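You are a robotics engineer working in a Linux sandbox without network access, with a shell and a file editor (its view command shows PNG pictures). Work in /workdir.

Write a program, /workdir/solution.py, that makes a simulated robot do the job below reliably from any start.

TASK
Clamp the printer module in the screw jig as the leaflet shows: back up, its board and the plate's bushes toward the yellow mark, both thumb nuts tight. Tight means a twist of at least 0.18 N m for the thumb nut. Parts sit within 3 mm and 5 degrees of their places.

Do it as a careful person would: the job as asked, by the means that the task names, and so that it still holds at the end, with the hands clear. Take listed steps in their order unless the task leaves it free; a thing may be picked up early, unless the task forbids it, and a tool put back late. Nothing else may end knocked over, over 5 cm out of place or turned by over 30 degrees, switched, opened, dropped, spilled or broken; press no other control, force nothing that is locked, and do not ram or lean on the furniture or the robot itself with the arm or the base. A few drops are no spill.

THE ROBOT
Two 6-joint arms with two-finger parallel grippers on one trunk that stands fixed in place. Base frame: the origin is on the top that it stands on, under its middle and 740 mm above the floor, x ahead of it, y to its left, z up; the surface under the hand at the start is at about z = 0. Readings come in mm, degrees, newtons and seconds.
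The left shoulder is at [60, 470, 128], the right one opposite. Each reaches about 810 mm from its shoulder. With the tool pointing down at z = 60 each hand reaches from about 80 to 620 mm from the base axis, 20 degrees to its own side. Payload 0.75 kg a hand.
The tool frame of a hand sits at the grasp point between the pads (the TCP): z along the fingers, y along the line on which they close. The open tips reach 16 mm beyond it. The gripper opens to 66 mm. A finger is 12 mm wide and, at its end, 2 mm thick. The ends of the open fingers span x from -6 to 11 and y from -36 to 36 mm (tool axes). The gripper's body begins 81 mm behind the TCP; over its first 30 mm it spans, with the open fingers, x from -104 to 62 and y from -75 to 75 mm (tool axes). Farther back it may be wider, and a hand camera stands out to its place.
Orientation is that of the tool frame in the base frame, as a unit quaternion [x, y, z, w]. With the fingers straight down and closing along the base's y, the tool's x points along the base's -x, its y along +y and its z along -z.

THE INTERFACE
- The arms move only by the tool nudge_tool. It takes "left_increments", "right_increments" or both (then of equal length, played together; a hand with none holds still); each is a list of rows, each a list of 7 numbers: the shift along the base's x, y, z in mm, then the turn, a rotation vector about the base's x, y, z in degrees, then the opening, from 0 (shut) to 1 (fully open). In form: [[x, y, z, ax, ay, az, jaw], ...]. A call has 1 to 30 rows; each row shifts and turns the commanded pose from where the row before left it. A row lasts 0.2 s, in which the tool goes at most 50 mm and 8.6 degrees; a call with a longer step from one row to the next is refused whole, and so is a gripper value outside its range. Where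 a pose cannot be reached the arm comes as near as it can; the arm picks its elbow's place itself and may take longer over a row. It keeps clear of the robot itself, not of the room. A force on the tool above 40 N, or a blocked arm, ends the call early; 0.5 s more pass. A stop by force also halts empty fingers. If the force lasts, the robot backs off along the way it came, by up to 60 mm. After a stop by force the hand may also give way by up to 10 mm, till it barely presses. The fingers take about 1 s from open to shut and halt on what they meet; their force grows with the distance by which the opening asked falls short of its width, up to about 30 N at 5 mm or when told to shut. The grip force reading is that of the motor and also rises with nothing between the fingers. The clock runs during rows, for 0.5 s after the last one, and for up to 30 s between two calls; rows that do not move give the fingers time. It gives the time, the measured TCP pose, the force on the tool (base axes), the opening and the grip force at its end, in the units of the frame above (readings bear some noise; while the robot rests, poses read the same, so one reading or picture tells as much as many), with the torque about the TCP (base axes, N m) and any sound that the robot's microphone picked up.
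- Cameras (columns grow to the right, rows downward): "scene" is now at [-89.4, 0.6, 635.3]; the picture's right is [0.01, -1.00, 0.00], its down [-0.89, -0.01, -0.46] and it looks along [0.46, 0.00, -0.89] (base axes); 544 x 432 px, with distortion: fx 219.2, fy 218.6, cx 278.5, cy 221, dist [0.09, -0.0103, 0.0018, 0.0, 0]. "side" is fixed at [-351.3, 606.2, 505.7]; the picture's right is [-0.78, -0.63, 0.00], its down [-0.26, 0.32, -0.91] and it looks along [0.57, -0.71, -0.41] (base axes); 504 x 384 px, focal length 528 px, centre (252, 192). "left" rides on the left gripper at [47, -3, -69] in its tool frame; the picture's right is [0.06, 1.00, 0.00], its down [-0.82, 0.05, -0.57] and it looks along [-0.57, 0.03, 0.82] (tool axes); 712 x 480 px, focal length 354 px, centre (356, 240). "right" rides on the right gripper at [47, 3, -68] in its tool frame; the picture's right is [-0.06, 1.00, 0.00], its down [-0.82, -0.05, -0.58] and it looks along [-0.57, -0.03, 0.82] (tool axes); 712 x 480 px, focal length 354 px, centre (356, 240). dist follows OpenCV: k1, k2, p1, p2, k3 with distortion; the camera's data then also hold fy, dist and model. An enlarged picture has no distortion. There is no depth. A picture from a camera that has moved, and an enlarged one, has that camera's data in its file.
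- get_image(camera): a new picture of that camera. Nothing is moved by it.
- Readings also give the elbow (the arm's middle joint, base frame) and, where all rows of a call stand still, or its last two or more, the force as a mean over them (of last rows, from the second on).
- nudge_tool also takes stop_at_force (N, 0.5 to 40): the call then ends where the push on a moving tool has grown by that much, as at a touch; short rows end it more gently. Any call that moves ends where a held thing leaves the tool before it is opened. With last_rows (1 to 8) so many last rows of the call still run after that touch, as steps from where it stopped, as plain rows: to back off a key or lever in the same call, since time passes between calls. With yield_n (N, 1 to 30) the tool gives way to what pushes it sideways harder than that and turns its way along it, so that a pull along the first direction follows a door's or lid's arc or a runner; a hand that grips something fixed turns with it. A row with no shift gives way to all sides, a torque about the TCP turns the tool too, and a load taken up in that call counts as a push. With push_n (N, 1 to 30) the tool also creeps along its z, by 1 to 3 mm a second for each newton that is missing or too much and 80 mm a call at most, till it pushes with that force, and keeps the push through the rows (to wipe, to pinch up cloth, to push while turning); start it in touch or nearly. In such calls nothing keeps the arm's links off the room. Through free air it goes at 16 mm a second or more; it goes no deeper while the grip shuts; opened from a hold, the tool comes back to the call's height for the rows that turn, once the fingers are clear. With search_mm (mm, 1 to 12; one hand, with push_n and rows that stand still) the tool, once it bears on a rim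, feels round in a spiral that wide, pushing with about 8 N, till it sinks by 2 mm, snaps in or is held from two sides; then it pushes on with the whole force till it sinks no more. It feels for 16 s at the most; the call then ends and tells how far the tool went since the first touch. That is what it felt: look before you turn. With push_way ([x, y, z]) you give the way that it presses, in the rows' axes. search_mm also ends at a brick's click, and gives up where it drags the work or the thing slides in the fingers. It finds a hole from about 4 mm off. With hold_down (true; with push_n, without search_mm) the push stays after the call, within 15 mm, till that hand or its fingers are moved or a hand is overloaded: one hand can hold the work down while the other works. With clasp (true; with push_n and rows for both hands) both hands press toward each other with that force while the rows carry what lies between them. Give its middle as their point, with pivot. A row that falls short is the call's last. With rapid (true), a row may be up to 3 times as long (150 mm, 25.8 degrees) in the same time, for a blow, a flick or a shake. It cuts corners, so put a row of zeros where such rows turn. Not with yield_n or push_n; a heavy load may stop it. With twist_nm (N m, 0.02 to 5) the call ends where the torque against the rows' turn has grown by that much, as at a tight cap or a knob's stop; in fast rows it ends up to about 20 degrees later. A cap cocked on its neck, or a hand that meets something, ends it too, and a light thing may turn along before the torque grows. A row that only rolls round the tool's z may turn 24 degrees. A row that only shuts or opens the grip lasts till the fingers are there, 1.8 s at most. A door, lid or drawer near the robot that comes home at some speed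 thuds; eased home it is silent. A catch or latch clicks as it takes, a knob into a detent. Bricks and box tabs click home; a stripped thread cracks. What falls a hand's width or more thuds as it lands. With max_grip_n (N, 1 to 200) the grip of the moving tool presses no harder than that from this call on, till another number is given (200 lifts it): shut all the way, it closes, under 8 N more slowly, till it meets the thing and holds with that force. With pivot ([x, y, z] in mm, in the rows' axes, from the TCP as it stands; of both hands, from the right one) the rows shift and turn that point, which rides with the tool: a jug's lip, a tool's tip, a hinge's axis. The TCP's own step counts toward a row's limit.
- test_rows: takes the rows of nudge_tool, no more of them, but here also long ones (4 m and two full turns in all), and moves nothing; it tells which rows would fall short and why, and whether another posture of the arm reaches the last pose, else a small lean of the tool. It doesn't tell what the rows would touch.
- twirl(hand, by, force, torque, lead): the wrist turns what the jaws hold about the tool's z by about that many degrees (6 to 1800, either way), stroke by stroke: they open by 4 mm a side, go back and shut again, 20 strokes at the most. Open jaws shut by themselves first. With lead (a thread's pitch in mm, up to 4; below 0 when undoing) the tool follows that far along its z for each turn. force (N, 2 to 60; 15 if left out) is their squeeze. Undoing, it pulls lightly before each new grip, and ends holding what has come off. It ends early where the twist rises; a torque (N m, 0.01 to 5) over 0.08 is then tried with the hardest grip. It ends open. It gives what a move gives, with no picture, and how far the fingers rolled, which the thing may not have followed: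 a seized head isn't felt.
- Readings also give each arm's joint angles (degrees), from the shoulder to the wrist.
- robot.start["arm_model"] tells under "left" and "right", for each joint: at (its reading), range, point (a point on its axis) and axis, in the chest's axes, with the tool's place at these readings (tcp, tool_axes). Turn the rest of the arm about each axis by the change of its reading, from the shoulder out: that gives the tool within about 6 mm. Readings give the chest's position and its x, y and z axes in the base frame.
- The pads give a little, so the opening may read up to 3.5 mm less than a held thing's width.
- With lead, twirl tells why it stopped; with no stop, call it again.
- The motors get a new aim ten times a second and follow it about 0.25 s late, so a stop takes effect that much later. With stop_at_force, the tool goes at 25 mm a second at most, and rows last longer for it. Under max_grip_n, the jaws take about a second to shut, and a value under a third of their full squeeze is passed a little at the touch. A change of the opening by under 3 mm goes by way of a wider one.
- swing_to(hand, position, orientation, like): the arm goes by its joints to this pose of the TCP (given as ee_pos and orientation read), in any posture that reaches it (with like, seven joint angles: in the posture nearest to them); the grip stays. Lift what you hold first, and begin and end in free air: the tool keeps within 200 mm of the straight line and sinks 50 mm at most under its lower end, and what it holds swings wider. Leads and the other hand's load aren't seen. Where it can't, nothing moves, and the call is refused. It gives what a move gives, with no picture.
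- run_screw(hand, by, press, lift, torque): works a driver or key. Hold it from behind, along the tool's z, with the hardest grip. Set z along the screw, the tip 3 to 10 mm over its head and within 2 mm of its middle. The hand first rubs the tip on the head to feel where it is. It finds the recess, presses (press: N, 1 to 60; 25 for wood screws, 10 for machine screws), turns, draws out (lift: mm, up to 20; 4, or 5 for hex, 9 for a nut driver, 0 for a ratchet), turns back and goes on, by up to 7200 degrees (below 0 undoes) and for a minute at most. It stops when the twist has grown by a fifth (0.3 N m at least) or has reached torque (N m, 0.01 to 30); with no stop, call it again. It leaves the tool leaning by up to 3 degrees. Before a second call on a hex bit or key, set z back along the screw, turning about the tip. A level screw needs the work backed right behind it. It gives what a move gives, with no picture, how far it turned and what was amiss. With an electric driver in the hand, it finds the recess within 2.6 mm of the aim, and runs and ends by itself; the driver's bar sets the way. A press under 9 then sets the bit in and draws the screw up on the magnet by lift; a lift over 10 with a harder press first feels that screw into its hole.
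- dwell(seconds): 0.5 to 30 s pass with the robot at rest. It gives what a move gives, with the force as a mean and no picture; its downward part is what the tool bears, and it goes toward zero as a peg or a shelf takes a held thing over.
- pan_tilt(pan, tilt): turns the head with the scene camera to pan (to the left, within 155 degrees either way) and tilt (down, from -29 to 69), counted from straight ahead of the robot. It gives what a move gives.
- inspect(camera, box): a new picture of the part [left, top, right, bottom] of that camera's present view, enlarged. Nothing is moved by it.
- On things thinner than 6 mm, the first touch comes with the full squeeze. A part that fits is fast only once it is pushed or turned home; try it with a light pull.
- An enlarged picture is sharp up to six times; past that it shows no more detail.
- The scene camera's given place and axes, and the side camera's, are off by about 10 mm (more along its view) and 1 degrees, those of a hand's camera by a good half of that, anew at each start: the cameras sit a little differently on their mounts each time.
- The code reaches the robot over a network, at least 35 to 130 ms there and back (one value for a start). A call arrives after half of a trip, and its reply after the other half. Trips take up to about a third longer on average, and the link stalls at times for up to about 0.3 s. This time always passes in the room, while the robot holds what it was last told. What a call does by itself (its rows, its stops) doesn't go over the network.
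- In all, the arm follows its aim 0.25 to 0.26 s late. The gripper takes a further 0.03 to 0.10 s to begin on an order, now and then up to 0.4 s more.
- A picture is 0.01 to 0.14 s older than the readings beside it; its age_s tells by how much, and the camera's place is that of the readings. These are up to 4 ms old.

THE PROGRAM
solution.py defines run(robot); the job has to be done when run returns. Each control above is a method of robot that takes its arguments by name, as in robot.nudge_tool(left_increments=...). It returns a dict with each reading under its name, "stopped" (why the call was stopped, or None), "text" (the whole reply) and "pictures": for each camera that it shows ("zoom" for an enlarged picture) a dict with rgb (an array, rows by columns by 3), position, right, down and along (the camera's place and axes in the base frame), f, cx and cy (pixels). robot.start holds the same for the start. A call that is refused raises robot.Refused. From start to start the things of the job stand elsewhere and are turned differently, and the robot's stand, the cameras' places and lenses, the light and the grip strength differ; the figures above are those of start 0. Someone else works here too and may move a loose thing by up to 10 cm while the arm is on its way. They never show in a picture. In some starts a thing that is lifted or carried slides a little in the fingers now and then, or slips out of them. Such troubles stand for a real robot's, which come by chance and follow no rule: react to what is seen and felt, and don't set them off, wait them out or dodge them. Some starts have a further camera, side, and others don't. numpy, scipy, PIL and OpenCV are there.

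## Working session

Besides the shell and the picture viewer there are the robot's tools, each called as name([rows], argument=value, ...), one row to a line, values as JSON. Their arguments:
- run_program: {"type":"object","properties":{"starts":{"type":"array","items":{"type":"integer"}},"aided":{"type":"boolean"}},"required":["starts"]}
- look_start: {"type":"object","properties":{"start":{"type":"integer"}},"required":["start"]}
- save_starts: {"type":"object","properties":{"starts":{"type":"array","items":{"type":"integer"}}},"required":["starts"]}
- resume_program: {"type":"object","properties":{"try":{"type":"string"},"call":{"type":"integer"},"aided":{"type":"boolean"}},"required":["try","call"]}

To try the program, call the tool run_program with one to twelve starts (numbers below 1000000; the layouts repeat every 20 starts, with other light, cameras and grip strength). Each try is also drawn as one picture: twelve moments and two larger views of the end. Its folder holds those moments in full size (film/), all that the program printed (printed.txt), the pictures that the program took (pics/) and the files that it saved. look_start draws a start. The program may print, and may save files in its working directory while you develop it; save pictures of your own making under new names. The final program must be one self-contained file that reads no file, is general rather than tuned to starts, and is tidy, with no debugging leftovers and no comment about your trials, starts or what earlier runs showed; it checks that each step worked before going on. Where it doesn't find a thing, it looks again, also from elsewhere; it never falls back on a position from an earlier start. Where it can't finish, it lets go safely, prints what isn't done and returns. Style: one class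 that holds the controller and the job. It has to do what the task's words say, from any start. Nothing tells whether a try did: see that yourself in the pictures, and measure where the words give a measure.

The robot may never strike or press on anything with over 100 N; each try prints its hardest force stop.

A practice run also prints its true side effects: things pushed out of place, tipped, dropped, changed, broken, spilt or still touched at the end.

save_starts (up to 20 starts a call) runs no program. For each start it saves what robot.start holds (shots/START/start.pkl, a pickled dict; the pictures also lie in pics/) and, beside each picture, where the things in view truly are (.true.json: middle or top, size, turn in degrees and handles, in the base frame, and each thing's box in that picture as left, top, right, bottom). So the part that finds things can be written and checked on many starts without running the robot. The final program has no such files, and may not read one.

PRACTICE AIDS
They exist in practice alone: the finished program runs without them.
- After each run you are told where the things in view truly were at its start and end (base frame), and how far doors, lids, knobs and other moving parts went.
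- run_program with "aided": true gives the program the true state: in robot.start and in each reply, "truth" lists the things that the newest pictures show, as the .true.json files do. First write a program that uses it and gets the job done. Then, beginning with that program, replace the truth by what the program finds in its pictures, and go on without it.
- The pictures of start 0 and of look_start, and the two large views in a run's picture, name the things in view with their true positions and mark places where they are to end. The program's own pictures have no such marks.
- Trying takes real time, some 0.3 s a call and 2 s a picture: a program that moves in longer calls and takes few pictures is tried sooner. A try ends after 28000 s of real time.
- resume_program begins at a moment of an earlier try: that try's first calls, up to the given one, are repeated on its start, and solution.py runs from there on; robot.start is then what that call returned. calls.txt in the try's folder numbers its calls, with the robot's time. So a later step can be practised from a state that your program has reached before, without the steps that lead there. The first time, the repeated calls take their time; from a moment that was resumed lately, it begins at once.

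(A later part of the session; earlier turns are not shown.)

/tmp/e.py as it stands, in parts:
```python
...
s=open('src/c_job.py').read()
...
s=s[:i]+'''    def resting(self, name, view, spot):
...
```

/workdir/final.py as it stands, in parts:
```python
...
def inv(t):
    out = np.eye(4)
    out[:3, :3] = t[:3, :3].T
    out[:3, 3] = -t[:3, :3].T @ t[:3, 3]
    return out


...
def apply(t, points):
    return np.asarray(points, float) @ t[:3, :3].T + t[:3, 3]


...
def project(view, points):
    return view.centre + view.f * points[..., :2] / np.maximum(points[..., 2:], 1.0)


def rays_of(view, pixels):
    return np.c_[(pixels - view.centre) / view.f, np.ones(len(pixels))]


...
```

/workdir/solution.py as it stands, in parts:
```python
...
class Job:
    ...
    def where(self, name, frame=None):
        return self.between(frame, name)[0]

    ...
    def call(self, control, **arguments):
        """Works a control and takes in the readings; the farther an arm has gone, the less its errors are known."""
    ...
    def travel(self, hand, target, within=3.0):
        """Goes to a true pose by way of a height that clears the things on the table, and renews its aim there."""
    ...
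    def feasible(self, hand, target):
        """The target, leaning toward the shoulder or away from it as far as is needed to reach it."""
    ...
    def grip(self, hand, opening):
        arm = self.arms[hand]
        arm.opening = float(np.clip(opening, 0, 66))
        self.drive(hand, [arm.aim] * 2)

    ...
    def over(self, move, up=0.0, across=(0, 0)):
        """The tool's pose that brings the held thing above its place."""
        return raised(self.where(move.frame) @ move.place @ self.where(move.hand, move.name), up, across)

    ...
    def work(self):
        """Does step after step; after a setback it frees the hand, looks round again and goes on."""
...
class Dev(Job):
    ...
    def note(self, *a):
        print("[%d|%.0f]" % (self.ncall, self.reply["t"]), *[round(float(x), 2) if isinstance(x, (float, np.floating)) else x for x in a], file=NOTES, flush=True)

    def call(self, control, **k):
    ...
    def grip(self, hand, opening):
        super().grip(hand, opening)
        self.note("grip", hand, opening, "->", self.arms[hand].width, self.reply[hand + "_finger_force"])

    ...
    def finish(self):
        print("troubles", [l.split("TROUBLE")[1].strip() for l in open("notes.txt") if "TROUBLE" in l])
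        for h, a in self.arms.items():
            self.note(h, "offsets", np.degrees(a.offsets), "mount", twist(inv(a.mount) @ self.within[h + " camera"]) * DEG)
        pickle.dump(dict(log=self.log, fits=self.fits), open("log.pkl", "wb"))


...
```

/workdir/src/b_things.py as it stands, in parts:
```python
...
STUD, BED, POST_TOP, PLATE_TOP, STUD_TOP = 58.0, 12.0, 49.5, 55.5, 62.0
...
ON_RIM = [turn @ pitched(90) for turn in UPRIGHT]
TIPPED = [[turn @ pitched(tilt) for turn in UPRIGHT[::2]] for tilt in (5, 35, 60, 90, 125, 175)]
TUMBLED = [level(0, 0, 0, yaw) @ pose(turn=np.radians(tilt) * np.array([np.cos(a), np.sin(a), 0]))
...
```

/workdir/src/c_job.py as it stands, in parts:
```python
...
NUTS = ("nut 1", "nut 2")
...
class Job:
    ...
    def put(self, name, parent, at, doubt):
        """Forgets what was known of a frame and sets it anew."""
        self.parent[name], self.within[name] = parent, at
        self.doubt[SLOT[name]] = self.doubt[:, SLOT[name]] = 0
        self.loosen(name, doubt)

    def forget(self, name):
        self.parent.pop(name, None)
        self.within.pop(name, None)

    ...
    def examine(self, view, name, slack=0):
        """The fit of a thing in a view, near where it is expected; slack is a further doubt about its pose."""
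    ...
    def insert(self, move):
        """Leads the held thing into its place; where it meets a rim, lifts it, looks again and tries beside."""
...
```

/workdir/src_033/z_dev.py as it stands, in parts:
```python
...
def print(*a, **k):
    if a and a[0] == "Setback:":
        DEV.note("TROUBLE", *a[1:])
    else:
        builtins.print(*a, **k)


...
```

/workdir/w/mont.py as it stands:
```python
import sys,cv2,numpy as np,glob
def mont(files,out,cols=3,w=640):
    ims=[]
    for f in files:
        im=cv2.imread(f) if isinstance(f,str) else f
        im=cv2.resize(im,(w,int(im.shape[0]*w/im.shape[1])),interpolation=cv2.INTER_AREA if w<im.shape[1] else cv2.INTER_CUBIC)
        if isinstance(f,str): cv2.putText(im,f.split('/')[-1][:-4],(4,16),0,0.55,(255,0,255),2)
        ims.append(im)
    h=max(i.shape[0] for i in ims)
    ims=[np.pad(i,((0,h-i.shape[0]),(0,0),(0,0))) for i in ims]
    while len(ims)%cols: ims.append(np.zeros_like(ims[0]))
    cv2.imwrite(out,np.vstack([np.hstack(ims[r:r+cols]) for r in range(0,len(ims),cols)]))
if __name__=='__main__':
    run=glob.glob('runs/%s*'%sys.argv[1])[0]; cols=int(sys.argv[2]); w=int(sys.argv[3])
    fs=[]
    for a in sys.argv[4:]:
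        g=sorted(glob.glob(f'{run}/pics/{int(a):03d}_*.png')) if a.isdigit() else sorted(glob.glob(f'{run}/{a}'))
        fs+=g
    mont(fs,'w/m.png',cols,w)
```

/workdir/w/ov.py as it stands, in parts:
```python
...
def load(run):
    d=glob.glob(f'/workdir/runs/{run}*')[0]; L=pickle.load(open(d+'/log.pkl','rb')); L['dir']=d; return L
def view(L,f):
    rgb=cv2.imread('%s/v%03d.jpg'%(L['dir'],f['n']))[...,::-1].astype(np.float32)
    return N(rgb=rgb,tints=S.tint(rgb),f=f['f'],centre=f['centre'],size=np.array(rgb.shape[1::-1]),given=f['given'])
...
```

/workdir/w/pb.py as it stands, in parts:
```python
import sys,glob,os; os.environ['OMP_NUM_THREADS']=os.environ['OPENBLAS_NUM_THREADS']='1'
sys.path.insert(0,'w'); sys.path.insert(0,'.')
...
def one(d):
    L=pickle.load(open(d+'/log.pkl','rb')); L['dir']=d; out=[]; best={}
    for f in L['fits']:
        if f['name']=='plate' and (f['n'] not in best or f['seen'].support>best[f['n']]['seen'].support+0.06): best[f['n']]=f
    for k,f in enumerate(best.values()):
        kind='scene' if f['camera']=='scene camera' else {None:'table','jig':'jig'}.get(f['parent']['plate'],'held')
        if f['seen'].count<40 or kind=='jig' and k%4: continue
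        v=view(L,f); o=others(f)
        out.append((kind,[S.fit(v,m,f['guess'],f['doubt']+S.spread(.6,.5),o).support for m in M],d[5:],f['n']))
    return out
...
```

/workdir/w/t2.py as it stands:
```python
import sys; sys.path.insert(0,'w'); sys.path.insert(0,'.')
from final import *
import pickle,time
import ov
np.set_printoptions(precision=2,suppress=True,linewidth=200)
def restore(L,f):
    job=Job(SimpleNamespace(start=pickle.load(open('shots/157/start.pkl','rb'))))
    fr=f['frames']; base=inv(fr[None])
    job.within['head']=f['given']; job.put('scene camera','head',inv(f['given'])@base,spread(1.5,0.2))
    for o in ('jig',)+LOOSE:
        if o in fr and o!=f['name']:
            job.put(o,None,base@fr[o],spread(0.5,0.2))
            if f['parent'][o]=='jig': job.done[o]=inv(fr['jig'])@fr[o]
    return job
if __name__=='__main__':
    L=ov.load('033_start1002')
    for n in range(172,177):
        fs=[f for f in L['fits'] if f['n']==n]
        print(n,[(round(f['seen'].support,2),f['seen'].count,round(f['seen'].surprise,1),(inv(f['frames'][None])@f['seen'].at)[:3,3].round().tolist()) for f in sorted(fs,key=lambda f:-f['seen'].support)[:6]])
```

```bash
cd /workdir && cat > w/t5.py <<'EOF'
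import sys,glob,os; os.environ['OMP_NUM_THREADS']=os.environ['OPENBLAS_NUM_THREADS']='1'
sys.path.insert(0,'w'); sys.path.insert(0,'.')
from t2 import *
cv2.setNumThreads(1)
def one(d):
    L=pickle.load(open(d+'/log.pkl','rb')); L['dir']=d; seen=set(); res=[]; ns=set()
    for f in L['fits']:
        if f['camera']!='scene camera' or not f['name'].startswith('nut') or f['n'] in ns or f['parent'].get(f['name'])=='jig': continue
        ns.add(f['n']); cam=inv(f['frames'][None])
        for t in f.get('truth') or ():
            if not t['name'].endswith('nut') or t['tilt']<10: continue
            v=ov.view(L,f); v.camera='scene camera'
            if np.linalg.norm(project(v,apply(inv(cam),t['centre']))-v.size/2)>0.12*v.size[0] or tuple(t['centre']) in seen: continue
            seen.add(tuple(t['centre'])); job=restore(L,f)
            for k in NUTS: job.forget(k)
            ray=cam[:3,:3]@rays_of(v,(v.size/2)[None])[0]; spot=cam[:3,3]+ray*(10-cam[2,3])/ray[2]
            for tumbled in (False,True):
                out=[]
                for g,dd in (job.tumbled if tumbled else job.resting)(f['name'],v,spot):
                    job.put(f['name'],None,g,dd); s=job.examine(v,f['name']); at=cam@s.at
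                    out.append((float(round(s.support,2)),s.count,str(apply(at,(0,0,8)).round()),str(at[:3,2].round(1))))
                res.append('%s %d %s true %s %s | %s'%(d[5:],f['n'],tumbled,t['centre'],t['tilt'],' ; '.join(' '.join(map(str,o)) for o in sorted(out,reverse=True)[:4])))
                if max(out)[0]>0.78 and max(out)[1]>24: break
    return res
from multiprocessing import Pool
with Pool(2) as p:
    for r in p.imap(one,sorted(d for a in sys.argv[1:] for d in glob.glob('runs/'+a) if os.path.exists(d+'/log.pkl'))):
        for l in r: print(l,flush=True)
EOF
python3 w/t5.py '022*' '023*' '024*' '025*' '026*' '027*' '032*' '033*' | cut -c1-250
```

```text
022_start157 303 False true [107.0, -84.0, 8.0] 180 | 0.97 55 [107. -84.   8.] [-0.  0. -1.] ; 0.85 48 [106. -83.   8.] [ 0. -0.  1.] ; 0.53 30 [109. -85.  14.] [-0.9  0.3  0. ] ; 0.52 27 [100. -81.  14.] [ 0.9 -0.4 -0. ]
022_start157 339 False true [101.0, -67.0, 8.0] 180 | 0.98 55 [101. -66.   8.] [-0. -0. -1.] ; 0.78 48 [100. -66.   8.] [-0. -0.  1.] ; 0.58 31 [ 94. -65.  14.] [ 1.  -0.2 -0. ] ; 0.55 29 [ 94. -64.  14.] [ 0.9 -0.4 -0. ]
023_start100 62 False true [121.0, -30.0, 8.0] 180 | 0.97 54 [131. -27.   8.] [-0. -0. -1.] ; 0.65 35 [131. -27.   8.] [ 0. -0.  1.] ; 0.56 33 [133. -27.  14.] [-1. -0. -0.] ; 0.53 30 [125. -26.  14.] [ 1.  -0.2 -0. ]
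023_start105 60 False true [136.0, -1.0, 14.0] 90 | 0.96 50 [129.   3.  14.] [-0. -1. -0.] ; 0.69 25 [129.   2.  14.] [-0.1 -1.   0. ] ; 0.39 19 [130.   1.  14.] [-0.4 -0.9  0. ] ; 0.38 21 [130.  -3.   8.] [0. 0. 1.]
023_start105 109 False true [137.0, -48.0, 8.0] 180 | 0.97 51 [131. -46.   8.] [-0. -0. -1.] ; 0.77 41 [129. -45.   8.] [0. 0. 1.] ; 0.56 33 [133. -45.  14.] [-1. -0. -0.] ; 0.48 29 [133. -45.  14.] [-1.   0.2  0. ]
023_start119 56 False true [144.0, 9.0, 14.0] 151 | 0.65 37 [134.   0.   8.] [-0.  0.  1.] ; 0.53 34 [136.   0.  14.] [-1. -0. -0.] ; 0.53 31 [136.   1.   8.] [ 0.  0. -1.] ; 0.38 25 [129.   1.  14.] [ 1.  -0.2 -0. ]
023_start119 56 True true [144.0, 9.0, 14.0] 151 | 0.89 51 [134.  -1.  10.] [-0.3  0.5  0.8] ; 0.75 44 [136.  -1.   6.] [-0.4  0.4  0.8] ; 0.73 45 [133.   0.  20.] [-0.9 -0.   0.5] ; 0.7 43 [129.  -0.  20.] [ 0.9 -0.  -0.5]
024_start119 76 False true [316.0, -4.0, 14.0] 90 | 0.92 53 [305. -10.  14.] [ 0.7 -0.7 -0. ] ; 0.9 52 [305. -10.  14.] [ 0.7 -0.7 -0. ] ; 0.66 42 [309. -13.  14.] [-0.8  0.7  0. ] ; 0.52 33 [305. -10.  14.] [ 0.9 -0.5  0. ]
025_start100 67 False true [128.0, 13.0, 14.0] 90 | 0.97 51 [139.  16.  14.] [ 0.7  0.7 -0. ] ; 0.9 48 [140.  16.  14.] [0.7 0.7 0. ] ; 0.55 30 [140.  17.  14.] [0.9 0.5 0. ] ; 0.49 24 [140.  16.  14.] [ 0.5  0.9 -0. ]
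025_start103 62 False true [82.0, -99.0, 14.0] 90 | 0.95 51 [ 85. -88.  14.] [0.7 0.7 0. ] ; 0.86 47 [ 85. -88.  14.] [0.7 0.7 0. ] ; 0.45 18 [ 86. -87.  14.] [0.5 0.9 0. ] ; 0.38 21 [ 90. -85.   8.] [-0. -0.  1.]
025_start105 66 False true [103.0, 85.0, 14.0] 90 | 0.96 48 [96. 89. 14.] [ 0.7 -0.8 -0. ] ; 0.76 41 [96. 89. 14.] [ 0.7 -0.7  0. ] ; 0.58 29 [97. 88. 14.] [ 0.5 -0.8 -0. ] ; 0.33 16 [96. 89. 14.] [ 0.9 -0.5  0. ]
025_start105 109 False true [102.0, -95.0, 8.0] 180 | 0.88 48 [ 97. -92.   8.] [-0. -0. -1.] ; 0.6 31 [ 97. -92.   8.] [ 0. -0.  1.] ; 0.47 26 [ 91. -90.  14.] [ 0.9 -0.4 -0. ] ; 0.46 28 [ 99. -93.  14.] [-0.9  0.5 -0. ]
025_start105 156 False true [89.0, 94.0, 14.0] 90 | 0.93 51 [83. 97. 14.] [-0.7  0.7 -0. ] ; 0.87 48 [83. 97. 14.] [-0.7  0.7  0. ] ; 0.44 24 [82. 98. 14.] [-0.5  0.9 -0. ] ; 0.33 18 [83. 98. 14.] [-0.9  0.5  0. ]
025_start114 60 False true [98.0, 82.0, 14.0] 90 | 1.0 57 [101.  92.  14.] [ 0.7 -0.7 -0. ] ; 1.0 55 [101.  92.  14.] [ 0.7 -0.7 -0. ] ; 0.54 28 [102.  92.  14.] [ 0.5 -0.8  0. ] ; 0.38 21 [101.  92.  14.] [ 0.9 -0.5  0. ]
025_start114 105 False true [93.0, -98.0, 8.0] 180 | 0.88 51 [ 96. -89.   8.] [-0.  0. -1.] ; 0.69 43 [ 94. -88.   8.] [ 0. -0.  1.] ; 0.52 30 [ 97. -90.  14.] [-0.9  0.5  0. ] ; 0.52 30 [ 97. -90.  14.] [-0.8  0.6 -0. ]
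025_start114 145 False true [76.0, 89.0, 14.0] 90 | 0.93 53 [80. 97. 14.] [-0.7  0.7  0. ] ; 0.93 53 [80. 97. 14.] [-0.7  0.7  0. ] ; 0.45 25 [79. 97. 14.] [-0.5  0.9  0. ] ; 0.43 23 [80. 98. 14.] [-0.9  0.5  0. ]
025_start119 55 False true [348.0, 9.0, 14.0] 90 | 1.0 58 [338.   3.  14.] [-1.  -0.1  0. ] ; 0.98 56 [338.   3.  14.] [-1. -0.  0.] ; 0.79 44 [337.   2.  14.] [-1.   0.2 -0. ] ; 0.77 49 [332.   3.  14.] [ 1.  0. -0.]
033_start1004 313 False true [318.0, -203.0, 8.0] 180 | 0.98 58 [ 318. -204.    8.] [-0.  0. -1.] ; 0.74 48 [ 314. -202.    8.] [ 0. -0.  1.] ; 0.57 37 [ 315. -202.   14.] [-0.9  0.4  0. ] ; 0.54 36 [ 311. -200.   14.] [ 0.9 -0.3 -0. ]
033_start1004 351 False true [80.0, 99.0, 14.0] 90 | 0.84 49 [80. 99. 14.] [-0.7  0.7  0. ] ; 0.82 49 [80. 99. 14.] [-0.7  0.7 -0. ] ; 0.55 23 [79. 99. 14.] [-0.5  0.8 -0. ] ; 0.31 20 [ 79. 104.   8.] [-0.  0. -1.]
033_start1004 471 False true [79.0, 98.0, 14.0] 90 | 0.84 49 [79. 98. 14.] [-0.7  0.7  0. ] ; 0.84 49 [79. 98. 14.] [-0.7  0.7  0. ] ; 0.48 27 [78. 98. 14.] [-0.5  0.8  0. ] ; 0.34 19 [80. 99. 14.] [-0.9  0.5 -0. ]
```

```bash
cd /workdir && sed -i 's/for tilt in (5, 35, 60, 90, 125, 175)\]/for tilt in (5, 35, 60, 90, 120, 150, 175)]/' src/b_things.py && cat > src/x6.py <<'EOF'


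class Dropper(Dev):
    dropped = 0

    def screw_on(self, move):
        if self.dropped == 0 and len(self.tight) == self.when:
            self.dropped = 1
            x, y = self.rng.uniform(-70, 70), self.rng.uniform(-20, 32)
            up = max(STUD_TOP + 16 - move.place[2, 3], 26)
            across = (self.where("jig")[:3, :3] @ (x - move.place[0, 3], y, 0))[:2]
            self.travel(move.hand, self.feasible(move.hand, self.over(move, up, across)), 4)
            self.note("TROUBLE", "dropping at", x, y)
            self.grip(move.hand, 48)
            self.call("dwell", seconds=1.0)
            raise RuntimeError("dropped")
        super().screw_on(move)


def run(robot):
    job = Dropper(robot)
    job.rng = np.random.default_rng(int(abs(robot.start["left_ee_pos"][0]) * 1000 + abs(robot.start["right_ee_pos"][1]) * 77))
    job.when = job.rng.integers(2)
    try:
        job.work()
    except Exception:
        print(traceback.format_exc())
    job.finish()
EOF
cat build.sh; ./build.sh src/x6.py; tail -5 solution.py
```

```text
#!/bin/sh
cd /workdir
cat src/a_vis.py src/b_things.py src/c_job.py > final.py
if [ "$1" = final ]; then cp final.py solution.py; else cat final.py src/z_dev.py $1 > solution.py; fi
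python3 -c "import solution"
    try:
        job.work()
    except Exception:
        print(traceback.format_exc())
    job.finish()
```

run_program(starts=[1012,1013,1014,1015,1016,1017,1018,1019,1022,1024,1025,1027], aided=true)

```text
start 1012: the program ran to its end; ended at 846 s after 470 calls; force stops 0; side effects: none; picture: runs/034_start1012/film.png
truly, at the start (base frame, mm): module nest middle [299.0, 249.0, 11.0], turned -26.0 degrees; bare printer module middle [380.0, 103.0, 16.0], turned 89.0 degrees; guide plate middle [361.0, -196.0, 11.0], turned 18.0 degrees; thumb nut middle [156.0, 116.0, 8.0], turned -154.0 degrees; thumb nut middle [383.0, -30.0, 8.0], turned -121.0 degrees; pink display cloth middle [544.0, 388.0, 20.0]; top case middle [265.0, 450.0, 16.0], turned -88.0 degrees; screw jig leaflet middle [578.0, -65.0, 133.0], turned -89.0 degrees; printer cover middle [415.0, 560.0, 18.0], turned -86.0 degrees; display middle [315.0, 575.0, 5.0], turned -93.0 degrees; keypad middle [220.0, 575.0, 7.0], turned -85.0 degrees
truly, at the end (base frame, mm): module nest middle [265.0, -40.0, 23.0], turned 90.0 degrees; bare printer module middle [267.0, -39.0, 33.0], turned 90.0 degrees; guide plate middle [273.0, -39.0, 60.0], turned -90.0 degrees; thumb nut middle [265.0, 18.0, 63.0], turned 62.0 degrees; thumb nut middle [265.0, -98.0, 63.0], turned -44.0 degrees; top case middle [265.0, 450.0, 16.0], turned -88.0 degrees; solder reel middle [465.0, -460.0, 15.0], turned 130.0 degrees; pink display cloth middle [544.0, 388.0, 20.0]; printer cover middle [415.0, 560.0, 18.0], turned -86.0 degrees; display middle [315.0, 575.0, 5.0], turned -93.0 degrees; solder reel middle [495.0, -550.0, 15.0], turned 90.0 degrees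; keypad middle [220.0, 575.0, 7.0], turned -85.0 degrees; solder reel middle [575.0, -490.0, 15.0], turned 170.0 degrees; bottom case middle [295.0, 710.0, 25.0], turned -90.0 degrees; screw jig leaflet middle [578.0, -65.0, 133.0], turned -89.0 degrees; terminal leaflet middle [589.0, 710.0, 133.0], turned -90.0 degrees
The module is clamped and both nuts are tight.
troubles ['dropping at 15.27 28.44', 'dropped', 'the nut 1 is not in the hand as it should be', 'the right arm was stopped']

start 1013: the program ran to its end; ended at 768 s after 445 calls; force stops 0; side effects: none; picture: runs/034_start1013/film.png
truly, at the start (base frame, mm): module nest middle [204.0, 298.0, 11.0], turned -118.0 degrees; bare printer module middle [351.0, 171.0, 16.0], turned 117.0 degrees; guide plate middle [267.0, -190.0, 11.0], turned -110.0 degrees; thumb nut middle [354.0, 57.0, 8.0], turned 143.0 degrees; thumb nut middle [324.0, -63.0, 8.0], turned 23.0 degrees; screw jig leaflet middle [524.0, 10.0, 133.0], turned -90.0 degrees; pink display cloth middle [494.0, 438.0, 20.0]; solder reel middle [415.0, -410.0, 15.0], turned 130.0 degrees; top case middle [215.0, 500.0, 16.0], turned -88.0 degrees
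truly, at the end (base frame, mm): module nest middle [215.0, 10.0, 23.0], turned -90.0 degrees; bare printer module middle [217.0, 10.0, 33.0], turned 90.0 degrees; guide plate middle [222.0, 10.0, 60.0], turned -90.0 degrees; thumb nut middle [215.0, 68.0, 63.0], turned -151.0 degrees; thumb nut middle [215.0, -48.0, 63.0], turned -1.0 degrees; solder reel middle [415.0, -410.0, 15.0], turned 130.0 degrees; solder reel middle [445.0, -500.0, 15.0], turned 90.0 degrees; pink display cloth middle [494.0, 438.0, 20.0]; top case middle [215.0, 500.0, 16.0], turned -88.0 degrees; solder reel middle [525.0, -440.0, 15.0], turned 170.0 degrees; printer cover middle [365.0, 610.0, 18.0], turned -86.0 degrees; display middle [265.0, 625.0, 5.0], turned -93.0 degrees; keypad middle [170.0, 625.0, 7.0], turned -85.0 degrees; screw jig leaflet middle [524.0, 10.0, 133.0], turned -90.0 degrees
The module is clamped and both nuts are tight.
troubles ['dropping at 53.48 -2.71', 'dropped']

start 1014: the program ran to its end; ended at 1348 s after 532 calls; force stops 0; side effects: none; picture: runs/034_start1014/film.png
truly, at the start (base frame, mm): module nest middle [257.0, 182.0, 11.0], turned -76.0 degrees; bare printer module middle [413.0, 117.0, 16.0], turned 69.0 degrees; guide plate middle [168.0, -314.0, 11.0], turned 13.0 degrees; thumb nut middle [395.0, -295.0, 8.0], turned -55.0 degrees; thumb nut middle [341.0, -226.0, 8.0], turned 165.0 degrees; screw jig leaflet middle [615.0, -57.0, 133.0], turned -89.0 degrees; solder reel middle [515.0, -510.0, 15.0], turned 130.0 degrees; top case middle [315.0, 400.0, 16.0], turned -88.0 degrees
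truly, at the end (base frame, mm): module nest middle [315.0, -90.0, 23.0], turned 90.0 degrees; bare printer module middle [317.0, -92.0, 33.0], turned 90.0 degrees; guide plate middle [322.0, -90.0, 60.0], turned -90.0 degrees; thumb nut middle [315.0, -32.0, 63.0], turned 58.0 degrees; thumb nut middle [308.0, -27.0, 79.0], turned -166.0 degrees; top case middle [315.0, 400.0, 16.0], turned -88.0 degrees; display middle [365.0, 525.0, 5.0], turned -93.0 degrees; keypad middle [270.0, 525.0, 7.0], turned -85.0 degrees; printer cover middle [465.0, 510.0, 18.0], turned -86.0 degrees; solder reel middle [515.0, -510.0, 15.0], turned 130.0 degrees; pink display cloth middle [594.0, 338.0, 20.0]; bottom case middle [345.0, 660.0, 25.0], turned -90.0 degrees; solder reel middle [545.0, -600.0, 15.0], turned 90.0 degrees; solder reel middle [625.0, -540.0, 15.0], turned 170.0 degrees; screw jig leaflet middle [615.0, -57.0, 133.0], turned -89.0 degrees; terminal leaflet middle [639.0, 660.0, 133.0], turned -90.0 degrees
Not done: the nut 2 is not in the jig
troubles ['dropping at -61.76 -3.52', 'dropped', 'the nut 2 is not where it was', 'the nut 2 is not where it was', 'the nut 2 is not where it was', 'the nut 2 is not where it was', 'the nut 2 is not where it was', 'the nut 2 is not where it was', 'the nut 2 is not where it was', 'the nut 2 is not where it was', 'the nut 2 is not where it was', 'the nut 2 is not where it was', 'the nut 2 is not where it was']

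start 1015: the program ran to its end; ended at 1201 s after 561 calls; force stops 0; side effects: none; picture: runs/034_start1015/film.png
truly, at the start (base frame, mm): module nest middle [229.0, 240.0, 11.0], turned -172.0 degrees; bare printer module middle [397.0, 185.0, 16.0], turned 106.0 degrees; guide plate middle [302.0, -345.0, 11.0], turned -136.0 degrees; thumb nut middle [415.0, -158.0, 8.0], turned 30.0 degrees; thumb nut middle [425.0, -67.0, 8.0], turned 89.0 degrees; screw jig leaflet middle [616.0, -8.0, 133.0], turned -87.0 degrees; solder reel middle [515.0, -460.0, 15.0], turned 130.0 degrees; top case middle [315.0, 450.0, 16.0], turned -88.0 degrees
truly, at the end (base frame, mm): module nest middle [316.0, -40.0, 23.0], turned -90.0 degrees; bare printer module middle [318.0, -41.0, 33.0], turned 90.0 degrees; guide plate middle [323.0, -39.0, 60.0], turned -90.0 degrees; thumb nut middle [307.0, -88.0, 79.0], turned 59.0 degrees; thumb nut middle [315.0, -98.0, 63.0], turned 146.0 degrees; top case middle [315.0, 450.0, 16.0], turned -88.0 degrees; solder reel middle [515.0, -460.0, 15.0], turned 130.0 degrees; display middle [365.0, 575.0, 5.0], turned -93.0 degrees; keypad middle [270.0, 575.0, 7.0], turned -85.0 degrees; printer cover middle [465.0, 560.0, 18.0], turned -86.0 degrees; pink display cloth middle [594.0, 388.0, 20.0]; solder reel middle [545.0, -550.0, 15.0], turned 90.0 degrees; solder reel middle [625.0, -490.0, 15.0], turned 170.0 degrees; bottom case middle [345.0, 710.0, 25.0], turned -90.0 degrees
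Not done: the nut 1 is not in the jig
troubles ['dropping at 48.14 -7.19', 'dropped', 'the nut 1 is not to be seen', 'the nut 1 is not to be seen', 'the nut 1 is not to be seen', 'the nut 1 is not to be seen', 'the nut 1 is not to be seen', 'the nut 1 is not where it was', 'the nut 1 is not to be seen', 'the nut 1 is not to be seen', 'the nut 1 is not to be seen', 'the nut 1 is not to be seen', 'the nut 1 is not where it was']

start 1016: the program ran to its end; ended at 1763 s after 429 calls; force stops 0; side effects: none; picture: runs/034_start1016/film.png
truly, at the start (base frame, mm): module nest middle [118.0, -133.0, 11.0], turned 117.0 degrees; bare printer module middle [239.0, 122.0, 16.0], turned 61.0 degrees; guide plate middle [303.0, -226.0, 11.0], turned 58.0 degrees; thumb nut middle [342.0, -393.0, 8.0], turned 119.0 degrees; thumb nut middle [414.0, -127.0, 8.0], turned 144.0 degrees; printer cover middle [415.0, 560.0, 18.0], turned -86.0 degrees; top case middle [265.0, 450.0, 16.0], turned -88.0 degrees; display middle [315.0, 575.0, 5.0], turned -93.0 degrees; pink display cloth middle [544.0, 388.0, 20.0]; keypad middle [220.0, 575.0, 7.0], turned -85.0 degrees; bottom case middle [295.0, 710.0, 25.0], turned -90.0 degrees; terminal leaflet middle [588.0, 710.0, 133.0], turned -90.0 degrees; solder reel middle [465.0, -460.0, 15.0], turned 130.0 degrees; green battery middle [300.0, 835.0, 9.0], turned -94.0 degrees
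truly, at the end (base frame, mm): module nest middle [265.0, -40.0, 23.0], turned 90.0 degrees; bare printer module middle [166.0, 19.0, 16.0], turned 92.0 degrees; guide plate middle [303.0, -226.0, 11.0], turned 58.0 degrees; thumb nut middle [342.0, -393.0, 8.0], turned 119.0 degrees; thumb nut middle [414.0, -127.0, 8.0], turned 144.0 degrees; top case middle [265.0, 450.0, 16.0], turned -88.0 degrees; solder reel middle [465.0, -460.0, 15.0], turned 130.0 degrees; pink display cloth middle [544.0, 388.0, 20.0]; printer cover middle [415.0, 560.0, 18.0], turned -86.0 degrees; display middle [315.0, 575.0, 5.0], turned -93.0 degrees; solder reel middle [495.0, -550.0, 15.0], turned 90.0 degrees; keypad middle [220.0, 575.0, 7.0], turned -85.0 degrees; solder reel middle [575.0, -490.0, 15.0], turned 170.0 degrees; bottom case middle [295.0, 710.0, 25.0], turned -90.0 degrees; screw jig leaflet middle [578.0, -33.0, 133.0], turned -89.0 degrees
Not done: the module is not in the jig; the plate is not in the jig; the nut 1 is not in the jig; the nut 2 is not in the jig
troubles ['the left arm was stopped', 'the module is not to be seen', 'the module is not to be seen', 'the module is not to be seen', 'the module is not to be seen', 'the module is not to be seen', 'the module is not to be seen', 'the module is not to be seen', 'the module is not to be seen', 'the module is not to be seen', 'the module is not to be seen', 'the module is not to be seen']

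start 1017: the program ran to its end; ended at 711 s after 434 calls; force stops 0; side effects: none; picture: runs/034_start1017/film.png
truly, at the start (base frame, mm): module nest middle [205.0, 250.0, 11.0], turned -18.0 degrees; bare printer module middle [431.0, 126.0, 16.0], turned 54.0 degrees; guide plate middle [483.0, -328.0, 11.0], turned -104.0 degrees; thumb nut middle [141.0, -125.0, 8.0], turned 167.0 degrees; thumb nut middle [163.0, 33.0, 8.0], turned 12.0 degrees; screw jig leaflet middle [616.0, -8.0, 133.0], turned -94.0 degrees; top case middle [315.0, 450.0, 16.0], turned -88.0 degrees; solder reel middle [515.0, -460.0, 15.0], turned 130.0 degrees; pink display cloth middle [594.0, 388.0, 20.0]
truly, at the end (base frame, mm): module nest middle [315.0, -40.0, 23.0], turned 90.0 degrees; bare printer module middle [318.0, -41.0, 33.0], turned 90.0 degrees; guide plate middle [323.0, -40.0, 60.0], turned -90.0 degrees; thumb nut middle [315.0, 18.0, 63.0], turned 67.0 degrees; thumb nut middle [315.0, -98.0, 63.0], turned -87.0 degrees; top case middle [315.0, 450.0, 16.0], turned -88.0 degrees; solder reel middle [515.0, -460.0, 15.0], turned 130.0 degrees; display middle [365.0, 575.0, 5.0], turned -93.0 degrees; keypad middle [270.0, 575.0, 7.0], turned -85.0 degrees; printer cover middle [465.0, 560.0, 18.0], turned -86.0 degrees; pink display cloth middle [594.0, 388.0, 20.0]; solder reel middle [545.0, -550.0, 15.0], turned 90.0 degrees; solder reel middle [625.0, -490.0, 15.0], turned 170.0 degrees; bottom case middle [345.0, 710.0, 25.0], turned -90.0 degrees
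The module is clamped and both nuts are tight.
troubles ['the nut 2 is not where it was', 'dropping at -14.93 -15.75', 'dropped']

start 1018: the program ran to its end; ended at 638 s after 396 calls; force stops 0; side effects: none; picture: runs/034_start1018/film.png
truly, at the start (base frame, mm): module nest middle [268.0, 347.0, 11.0], turned 128.0 degrees; bare printer module middle [298.0, 170.0, 16.0], turned 68.0 degrees; guide plate middle [444.0, -73.0, 11.0], turned -112.0 degrees; thumb nut middle [455.0, 86.0, 8.0], turned -137.0 degrees; thumb nut middle [397.0, 87.0, 8.0], turned 99.0 degrees; top case middle [315.0, 500.0, 16.0], turned -88.0 degrees; screw jig leaflet middle [624.0, 10.0, 133.0], turned -90.0 degrees; pink display cloth middle [594.0, 438.0, 20.0]; keypad middle [270.0, 625.0, 7.0], turned -85.0 degrees; display middle [365.0, 625.0, 5.0], turned -93.0 degrees; printer cover middle [465.0, 610.0, 18.0], turned -86.0 degrees
truly, at the end (base frame, mm): module nest middle [316.0, 10.0, 23.0], turned 90.0 degrees; bare printer module middle [319.0, 9.0, 33.0], turned 90.0 degrees; guide plate middle [322.0, 10.0, 60.0], turned -90.0 degrees; thumb nut middle [315.0, -48.0, 63.0], turned -62.0 degrees; thumb nut middle [315.0, 68.0, 63.0], turned 124.0 degrees; top case middle [315.0, 500.0, 16.0], turned -88.0 degrees; solder reel middle [515.0, -410.0, 15.0], turned 130.0 degrees; solder reel middle [545.0, -500.0, 15.0], turned 90.0 degrees; pink display cloth middle [594.0, 438.0, 20.0]; display middle [365.0, 625.0, 5.0], turned -93.0 degrees; printer cover middle [465.0, 610.0, 18.0], turned -86.0 degrees; keypad middle [270.0, 625.0, 7.0], turned -85.0 degrees; solder reel middle [625.0, -440.0, 15.0], turned 170.0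 degrees
The module is clamped and both nuts are tight.
troubles ['dropping at 41.58 4.0', 'dropped']

start 1019: the program ran to its end; ended at 1246 s after 527 calls; force stops 0; side effects: none; picture: runs/034_start1019/film.png
truly, at the start (base frame, mm): module nest middle [94.0, 181.0, 11.0], turned 125.0 degrees; bare printer module middle [243.0, 102.0, 16.0], turned 108.0 degrees; guide plate middle [275.0, -447.0, 11.0], turned 82.0 degrees; thumb nut middle [250.0, -248.0, 8.0], turned -54.0 degrees; thumb nut middle [316.0, -22.0, 8.0], turned 148.0 degrees; screw jig leaflet middle [504.0, -61.0, 133.0], turned -92.0 degrees; solder reel middle [415.0, -510.0, 15.0], turned 130.0 degrees; solder reel middle [525.0, -540.0, 15.0], turned 170.0 degrees; pink display cloth middle [494.0, 338.0, 20.0]; solder reel middle [445.0, -600.0, 15.0], turned 90.0 degrees; top case middle [215.0, 400.0, 16.0], turned -88.0 degrees
truly, at the end (base frame, mm): module nest middle [215.0, -90.0, 23.0], turned -90.0 degrees; bare printer module middle [217.0, -90.0, 33.0], turned 90.0 degrees; guide plate middle [222.0, -90.0, 60.0], turned -90.0 degrees; thumb nut middle [215.0, -148.0, 63.0], turned 28.0 degrees; thumb nut middle [209.0, -99.0, 79.0], turned 148.0 degrees; printer cover middle [365.0, 510.0, 18.0], turned -86.0 degrees; top case middle [215.0, 400.0, 16.0], turned -88.0 degrees; pink display cloth middle [494.0, 338.0, 20.0]; solder reel middle [415.0, -510.0, 15.0], turned 130.0 degrees; display middle [265.0, 525.0, 5.0], turned -93.0 degrees; keypad middle [170.0, 525.0, 7.0], turned -85.0 degrees; solder reel middle [525.0, -540.0, 15.0], turned 170.0 degrees; solder reel middle [445.0, -600.0, 15.0], turned 90.0 degrees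; terminal leaflet middle [539.0, 660.0, 133.0], turned -90.0 degrees; screw jig leaflet middle [504.0, -61.0, 133.0], turned -92.0 degrees; bottom case middle [245.0, 660.0, 25.0], turned -90.0 degrees
Not done: the nut 1 is not in the jig
troubles ['the plate is not where it was', 'dropping at 9.1 -5.89', 'dropped', 'the nut 1 is not where it was', 'the nut 1 is not where it was', 'the nut 1 is not to be seen', 'the nut 1 is not where it was', 'the nut 1 is not where it was', 'the nut 1 is not where it was', 'the nut 1 is not where it was', 'the nut 1 is not where it was', 'the nut 1 is not where it was', 'the nut 1 is not where it was']

start 1022: the program ran to its end; ended at 745 s after 472 calls; force stops 0; side effects: none; picture: runs/034_start1022/film.png
truly, at the start (base frame, mm): module nest middle [55.0, 202.0, 11.0], turned 148.0 degrees; bare printer module middle [323.0, 233.0, 16.0], turned 100.0 degrees; guide plate middle [327.0, -245.0, 11.0], turned 131.0 degrees; thumb nut middle [193.0, -153.0, 8.0], turned 117.0 degrees; thumb nut middle [321.0, -146.0, 8.0], turned -91.0 degrees; screw jig leaflet middle [580.0, -19.0, 133.0], turned -91.0 degrees; pink display cloth middle [544.0, 438.0, 20.0]; top case middle [265.0, 500.0, 16.0], turned -88.0 degrees
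truly, at the end (base frame, mm): module nest middle [265.0, 10.0, 23.0], turned -90.0 degrees; bare printer module middle [267.0, 8.0, 33.0], turned 90.0 degrees; guide plate middle [273.0, 10.0, 60.0], turned -90.0 degrees; thumb nut middle [265.0, 68.0, 63.0], turned -91.0 degrees; thumb nut middle [265.0, -48.0, 63.0], turned -7.0 degrees; solder reel middle [465.0, -410.0, 15.0], turned 130.0 degrees; top case middle [265.0, 500.0, 16.0], turned -88.0 degrees; solder reel middle [495.0, -500.0, 15.0], turned 90.0 degrees; pink display cloth middle [544.0, 438.0, 20.0]; solder reel middle [575.0, -440.0, 15.0], turned 170.0 degrees; printer cover middle [415.0, 610.0, 18.0], turned -86.0 degrees; display middle [315.0, 625.0, 5.0], turned -93.0 degrees; keypad middle [220.0, 625.0, 7.0], turned -85.0 degrees
The module is clamped and both nuts are tight.
troubles ['the module is not where it was', 'dropping at -9.33 25.54', 'dropped']

start 1024: the program ran to its end; ended at 713 s after 435 calls; force stops 0; side effects: none; picture: runs/034_start1024/film.png
truly, at the start (base frame, mm): module nest middle [246.0, 227.0, 11.0], turned 58.0 degrees; bare printer module middle [436.0, 130.0, 16.0], turned 85.0 degrees; guide plate middle [184.0, -243.0, 11.0], turned 66.0 degrees; thumb nut middle [430.0, -131.0, 8.0], turned 49.0 degrees; thumb nut middle [354.0, -232.0, 8.0], turned -166.0 degrees; screw jig leaflet middle [608.0, -111.0, 133.0], turned -90.0 degrees; top case middle [315.0, 400.0, 16.0], turned -88.0 degrees; solder reel middle [515.0, -510.0, 15.0], turned 130.0 degrees; pink display cloth middle [594.0, 338.0, 20.0]
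truly, at the end (base frame, mm): module nest middle [315.0, -90.0, 23.0], turned -90.0 degrees; bare printer module middle [317.0, -91.0, 33.0], turned 90.0 degrees; guide plate middle [322.0, -90.0, 60.0], turned -90.0 degrees; thumb nut middle [315.0, -148.0, 63.0], turned 146.0 degrees; thumb nut middle [315.0, -32.0, 63.0], turned 46.0 degrees; top case middle [315.0, 400.0, 16.0], turned -88.0 degrees; display middle [365.0, 525.0, 5.0], turned -93.0 degrees; keypad middle [270.0, 525.0, 7.0], turned -85.0 degrees; printer cover middle [465.0, 510.0, 18.0], turned -86.0 degrees; solder reel middle [515.0, -510.0, 15.0], turned 130.0 degrees; pink display cloth middle [594.0, 338.0, 20.0]; bottom case middle [345.0, 660.0, 25.0], turned -90.0 degrees; solder reel middle [545.0, -600.0, 15.0], turned 90.0 degrees; screw jig leaflet middle [608.0, -111.0, 133.0], turned -90.0 degrees; solder reel middle [625.0, -540.0, 15.0], turned 170.0 degrees; terminal leaflet middle [639.0, 660.0, 133.0], turned -90.0 degrees
The module is clamped and both nuts are tight.
troubles ['the nut 1 is not where it was', 'dropping at 68.12 19.31', 'dropped']

start 1025: the program ran to its end; ended at 705 s after 445 calls; force stops 0; side effects: none; picture: runs/034_start1025/film.png
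truly, at the start (base frame, mm): module nest middle [224.0, 147.0, 11.0], turned 37.0 degrees; bare printer module middle [437.0, 139.0, 16.0], turned 76.0 degrees; guide plate middle [419.0, -169.0, 11.0], turned 114.0 degrees; thumb nut middle [444.0, 44.0, 8.0], turned -86.0 degrees; thumb nut middle [322.0, -151.0, 8.0], turned -79.0 degrees; screw jig leaflet middle [617.0, 38.0, 133.0], turned -92.0 degrees; top case middle [315.0, 500.0, 16.0], turned -88.0 degrees
truly, at the end (base frame, mm): module nest middle [315.0, 10.0, 23.0], turned 90.0 degrees; bare printer module middle [318.0, 11.0, 33.0], turned 90.0 degrees; guide plate middle [323.0, 10.0, 60.0], turned -90.0 degrees; thumb nut middle [315.0, 68.0, 63.0], turned -26.0 degrees; thumb nut middle [315.0, -48.0, 63.0], turned 63.0 degrees; top case middle [315.0, 500.0, 16.0], turned -88.0 degrees; solder reel middle [515.0, -410.0, 15.0], turned 130.0 degrees; solder reel middle [545.0, -500.0, 15.0], turned 90.0 degrees; pink display cloth middle [594.0, 438.0, 20.0]; display middle [365.0, 625.0, 5.0], turned -93.0 degrees; printer cover middle [465.0, 610.0, 18.0], turned -86.0 degrees; keypad middle [270.0, 625.0, 7.0], turned -85.0 degrees; solder reel middle [625.0, -440.0, 15.0], turned 170.0 degrees
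The module is clamped and both nuts are tight.
troubles ['dropping at -66.69 30.44', 'dropped', 'the nut 2 is not in the hand as it should be']

start 1027: the program ran to its end; ended at 929 s after 538 calls; force stops 0; side effects: none; picture: runs/034_start1027/film.png
truly, at the start (base frame, mm): module nest middle [205.0, 192.0, 11.0], turned 66.0 degrees; bare printer module middle [333.0, 180.0, 16.0], turned 82.0 degrees; guide plate middle [160.0, -92.0, 11.0], turned -120.0 degrees; thumb nut middle [458.0, -15.0, 8.0], turned 27.0 degrees; thumb nut middle [349.0, -183.0, 8.0], turned -155.0 degrees; screw jig leaflet middle [599.0, 18.0, 133.0], turned -88.0 degrees; solder reel middle [515.0, -410.0, 15.0], turned 130.0 degrees; top case middle [315.0, 500.0, 16.0], turned -88.0 degrees
truly, at the end (base frame, mm): module nest middle [315.0, 10.0, 23.0], turned 90.0 degrees; bare printer module middle [319.0, 10.0, 33.0], turned 90.0 degrees; guide plate middle [322.0, 10.0, 60.0], turned -90.0 degrees; thumb nut middle [315.0, 68.0, 63.0], turned -19.0 degrees; thumb nut middle [315.0, -48.0, 63.0], turned 104.0 degrees; top case middle [315.0, 500.0, 16.0], turned -88.0 degrees; solder reel middle [515.0, -410.0, 15.0], turned 130.0 degrees; solder reel middle [545.0, -500.0, 15.0], turned 90.0 degrees; pink display cloth middle [594.0, 438.0, 20.0]; display middle [365.0, 625.0, 5.0], turned -93.0 degrees; printer cover middle [465.0, 610.0, 18.0], turned -86.0 degrees; keypad middle [270.0, 625.0, 7.0], turned -85.0 degrees; solder reel middle [625.0, -440.0, 15.0], turned 170.0 degrees; bottom case middle [345.0, 760.0, 25.0], turned -90.0 degrees
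The module is clamped and both nuts are tight.
troubles ['dropping at 3.55 -9.04', 'dropped']
```

```bash
cd /workdir && grep -E "STOPPED|TROUBLE|PLAN|FIND" runs/034_start1016/notes.txt | cut -c1-220 | sed -n 1,26p; ls runs/034_start1016/v*.jpg | sed -n 15,45p | xargs -n1 basename | tr '\n' ' '
```

```text
[7|7] FIND jig True [256.84 -51.83   0.  ] tilt 0 4 [(1.0, 7), (1.0, 7), (1.0, 7)] 8.3s true []
[8|7] FIND nest True [ 111.   -146.19    0.01] tilt 0 4 [(0.99, 8), (0.99, 8), (0.99, 8)] 4.6s true [('nest', [118.0, -133.0, 11.0], 117.0, 0)]
[9|7] FIND module True [227.39 112.     0.01] tilt 0 4 [(0.98, 9), (0.98, 9), (0.98, 9)] 3.6s true [('module', [239.0, 122.0, 16.0], 61.0, 180)]
[10|7] FIND plate True [ 305.1  -241.39    0.01] tilt 0 4 [(1.0, 10), (1.0, 10), (1.0, 10)] 5.8s true [('plate', [303.0, -226.0, 11.0], 58.0, 0)]
[11|7] FIND nut 1 True [ 407.66 -137.53   -0.01] tilt 0 6 [(0.97, 11), (0.72, 11), (0.63, 11)] 2.8s true [('nut', [342.0, -393.0, 8.0], 119.0, 0), ('nut', [414.0, -127.0, 8.0], 144.0, 0)]
[13|7] FIND nut 2 True [ 339.31 -404.56   -0.  ] tilt 0 12 [(1.0, 13), (0.92, 12), (0.92, 12)] 9.5s true [('nut', [342.0, -393.0, 8.0], 119.0, 0), ('nut', [414.0, -127.0, 8.0], 144.0, 0)]
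[21|24] PLAN nest [ 112.59 -147.08    0.01] right cost 2.47 grasp [-43.7  -21.25  25.56] [-0.    0.99  0.1 ] to jig [ 0.  0. 12.] 2.8s
[69|86] PLAN module [232.04 119.34   0.01] left cost 1.03 grasp [ 3.4  2.3 25. ] [-1.  0. -0.] to jig [ 0.   0.  16.5] 0.7s
[88|118] STOPPED stopped in row 11 (left hand): the held thing left the tool; the commanded pose is now the measured one
[88|118] TROUBLE the left arm was stopped
[99|127] FIND module False [0. 0. 0.] tilt 0 76 [(0.43, 95), (0.4, 99), (0.37, 95)] 98.0s true [('module', [166.0, 19.0, 16.0], 92.0, 0)]
[100|127] FIND plate True [ 311.46 -232.84    0.01] tilt 0 4 [(0.99, 100), (0.99, 100), (0.99, 100)] 25.4s true [('plate', [303.0, -226.0, 11.0], 58.0, 0)]
[101|127] FIND nut 1 True [ 413.56 -128.35   -0.01] tilt 0 6 [(0.97, 101), (0.72, 101), (0.61, 101)] 3.4s true [('nut', [342.0, -393.0, 8.0], 119.0, 0), ('nut', [414.0, -127.0, 8.0], 144.0, 0)]
[103|127] FIND nut 2 True [ 346.44 -395.74   -0.01] tilt 0 12 [(0.99, 103), (0.94, 102), (0.93, 102)] 7.2s true [('nut', [342.0, -393.0, 8.0], 119.0, 0), ('nut', [414.0, -127.0, 8.0], 144.0, 0)]
[110|166] FIND module False [0. 0. 0.] tilt 0 80 [(0.44, 106), (0.43, 109), (0.41, 110)] 117.3s true [('module', [166.0, 19.0, 16.0], 92.0, 0)]
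[117|202] FIND module False [0. 0. 0.] tilt 0 76 [(0.4, 113), (0.39, 116), (0.38, 113)] 109.6s true [('module', [166.0, 19.0, 16.0], 92.0, 0)]
[124|238] FIND module False [0. 0. 0.] tilt 0 76 [(0.4, 120), (0.39, 120), (0.36, 124)] 152.3s true [('module', [166.0, 19.0, 16.0], 92.0, 0)]
[124|238] TROUBLE the module is not to be seen
[132|277] FIND module False [0. 0. 0.] tilt 0 52 [(0.46, 129), (0.41, 129), (0.41, 129)] 228.4s true [('module', [166.0, 19.0, 16.0], 92.0, 0)]
[133|277] FIND plate True [ 311.57 -232.79    0.01] tilt 0 4 [(0.99, 133), (0.99, 133), (0.99, 133)] 22.8s true [('plate', [303.0, -226.0, 11.0], 58.0, 0)]
[134|277] FIND nut 1 True [ 346.49 -395.62   -0.  ] tilt 0 6 [(1.0, 134), (0.74, 134), (0.72, 134)] 3.3s true [('nut', [342.0, -393.0, 8.0], 119.0, 0), ('nut', [414.0, -127.0, 8.0], 144.0, 0)]
[136|277] FIND nut 2 True [ 413.74 -128.31   -0.01] tilt 0 12 [(1.0, 135), (0.97, 136), (0.94, 135)] 7.9s true [('nut', [342.0, -393.0, 8.0], 119.0, 0), ('nut', [414.0, -127.0, 8.0], 144.0, 0)]
[142|316] FIND module False [0. 0. 0.] tilt 0 56 [(0.39, 139), (0.37, 142), (0.35, 140)] 123.5s true [('module', [166.0, 19.0, 16.0], 92.0, 0)]
[148|352] FIND module False [0. 0. 0.] tilt 0 52 [(0.55, 148), (0.42, 145), (0.41, 145)] 154.2s true [('module', [166.0, 19.0, 16.0], 92.0, 0)]
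[154|387] FIND module False [0. 0. 0.] tilt 0 52 [(0.39, 151), (0.38, 151), (0.37, 151)] 128.7s true [('module', [166.0, 19.0, 16.0], 92.0, 0)]
[154|387] TROUBLE the module is not to be seen
v028.jpg v034.jpg v039.jpg v041.jpg v043.jpg v046.jpg v048.jpg v069.jpg v074.jpg v076.jpg v078.jpg v084.jpg v094.jpg v095.jpg v096.jpg v097.jpg v098.jpg v099.jpg v100.jpg v101.jpg v102.jpg v103.jpg v105.jpg v106.jpg v107.jpg v108.jpg v109.jpg v110.jpg v112.jpg v113.jpg v114.jpg 
```

```bash
cd /workdir && python3 w/mont.py 034_start1016 3 520 v084.jpg v094.jpg v095.jpg v096.jpg v099.jpg v148.jpg
```

```text
(no output)
```

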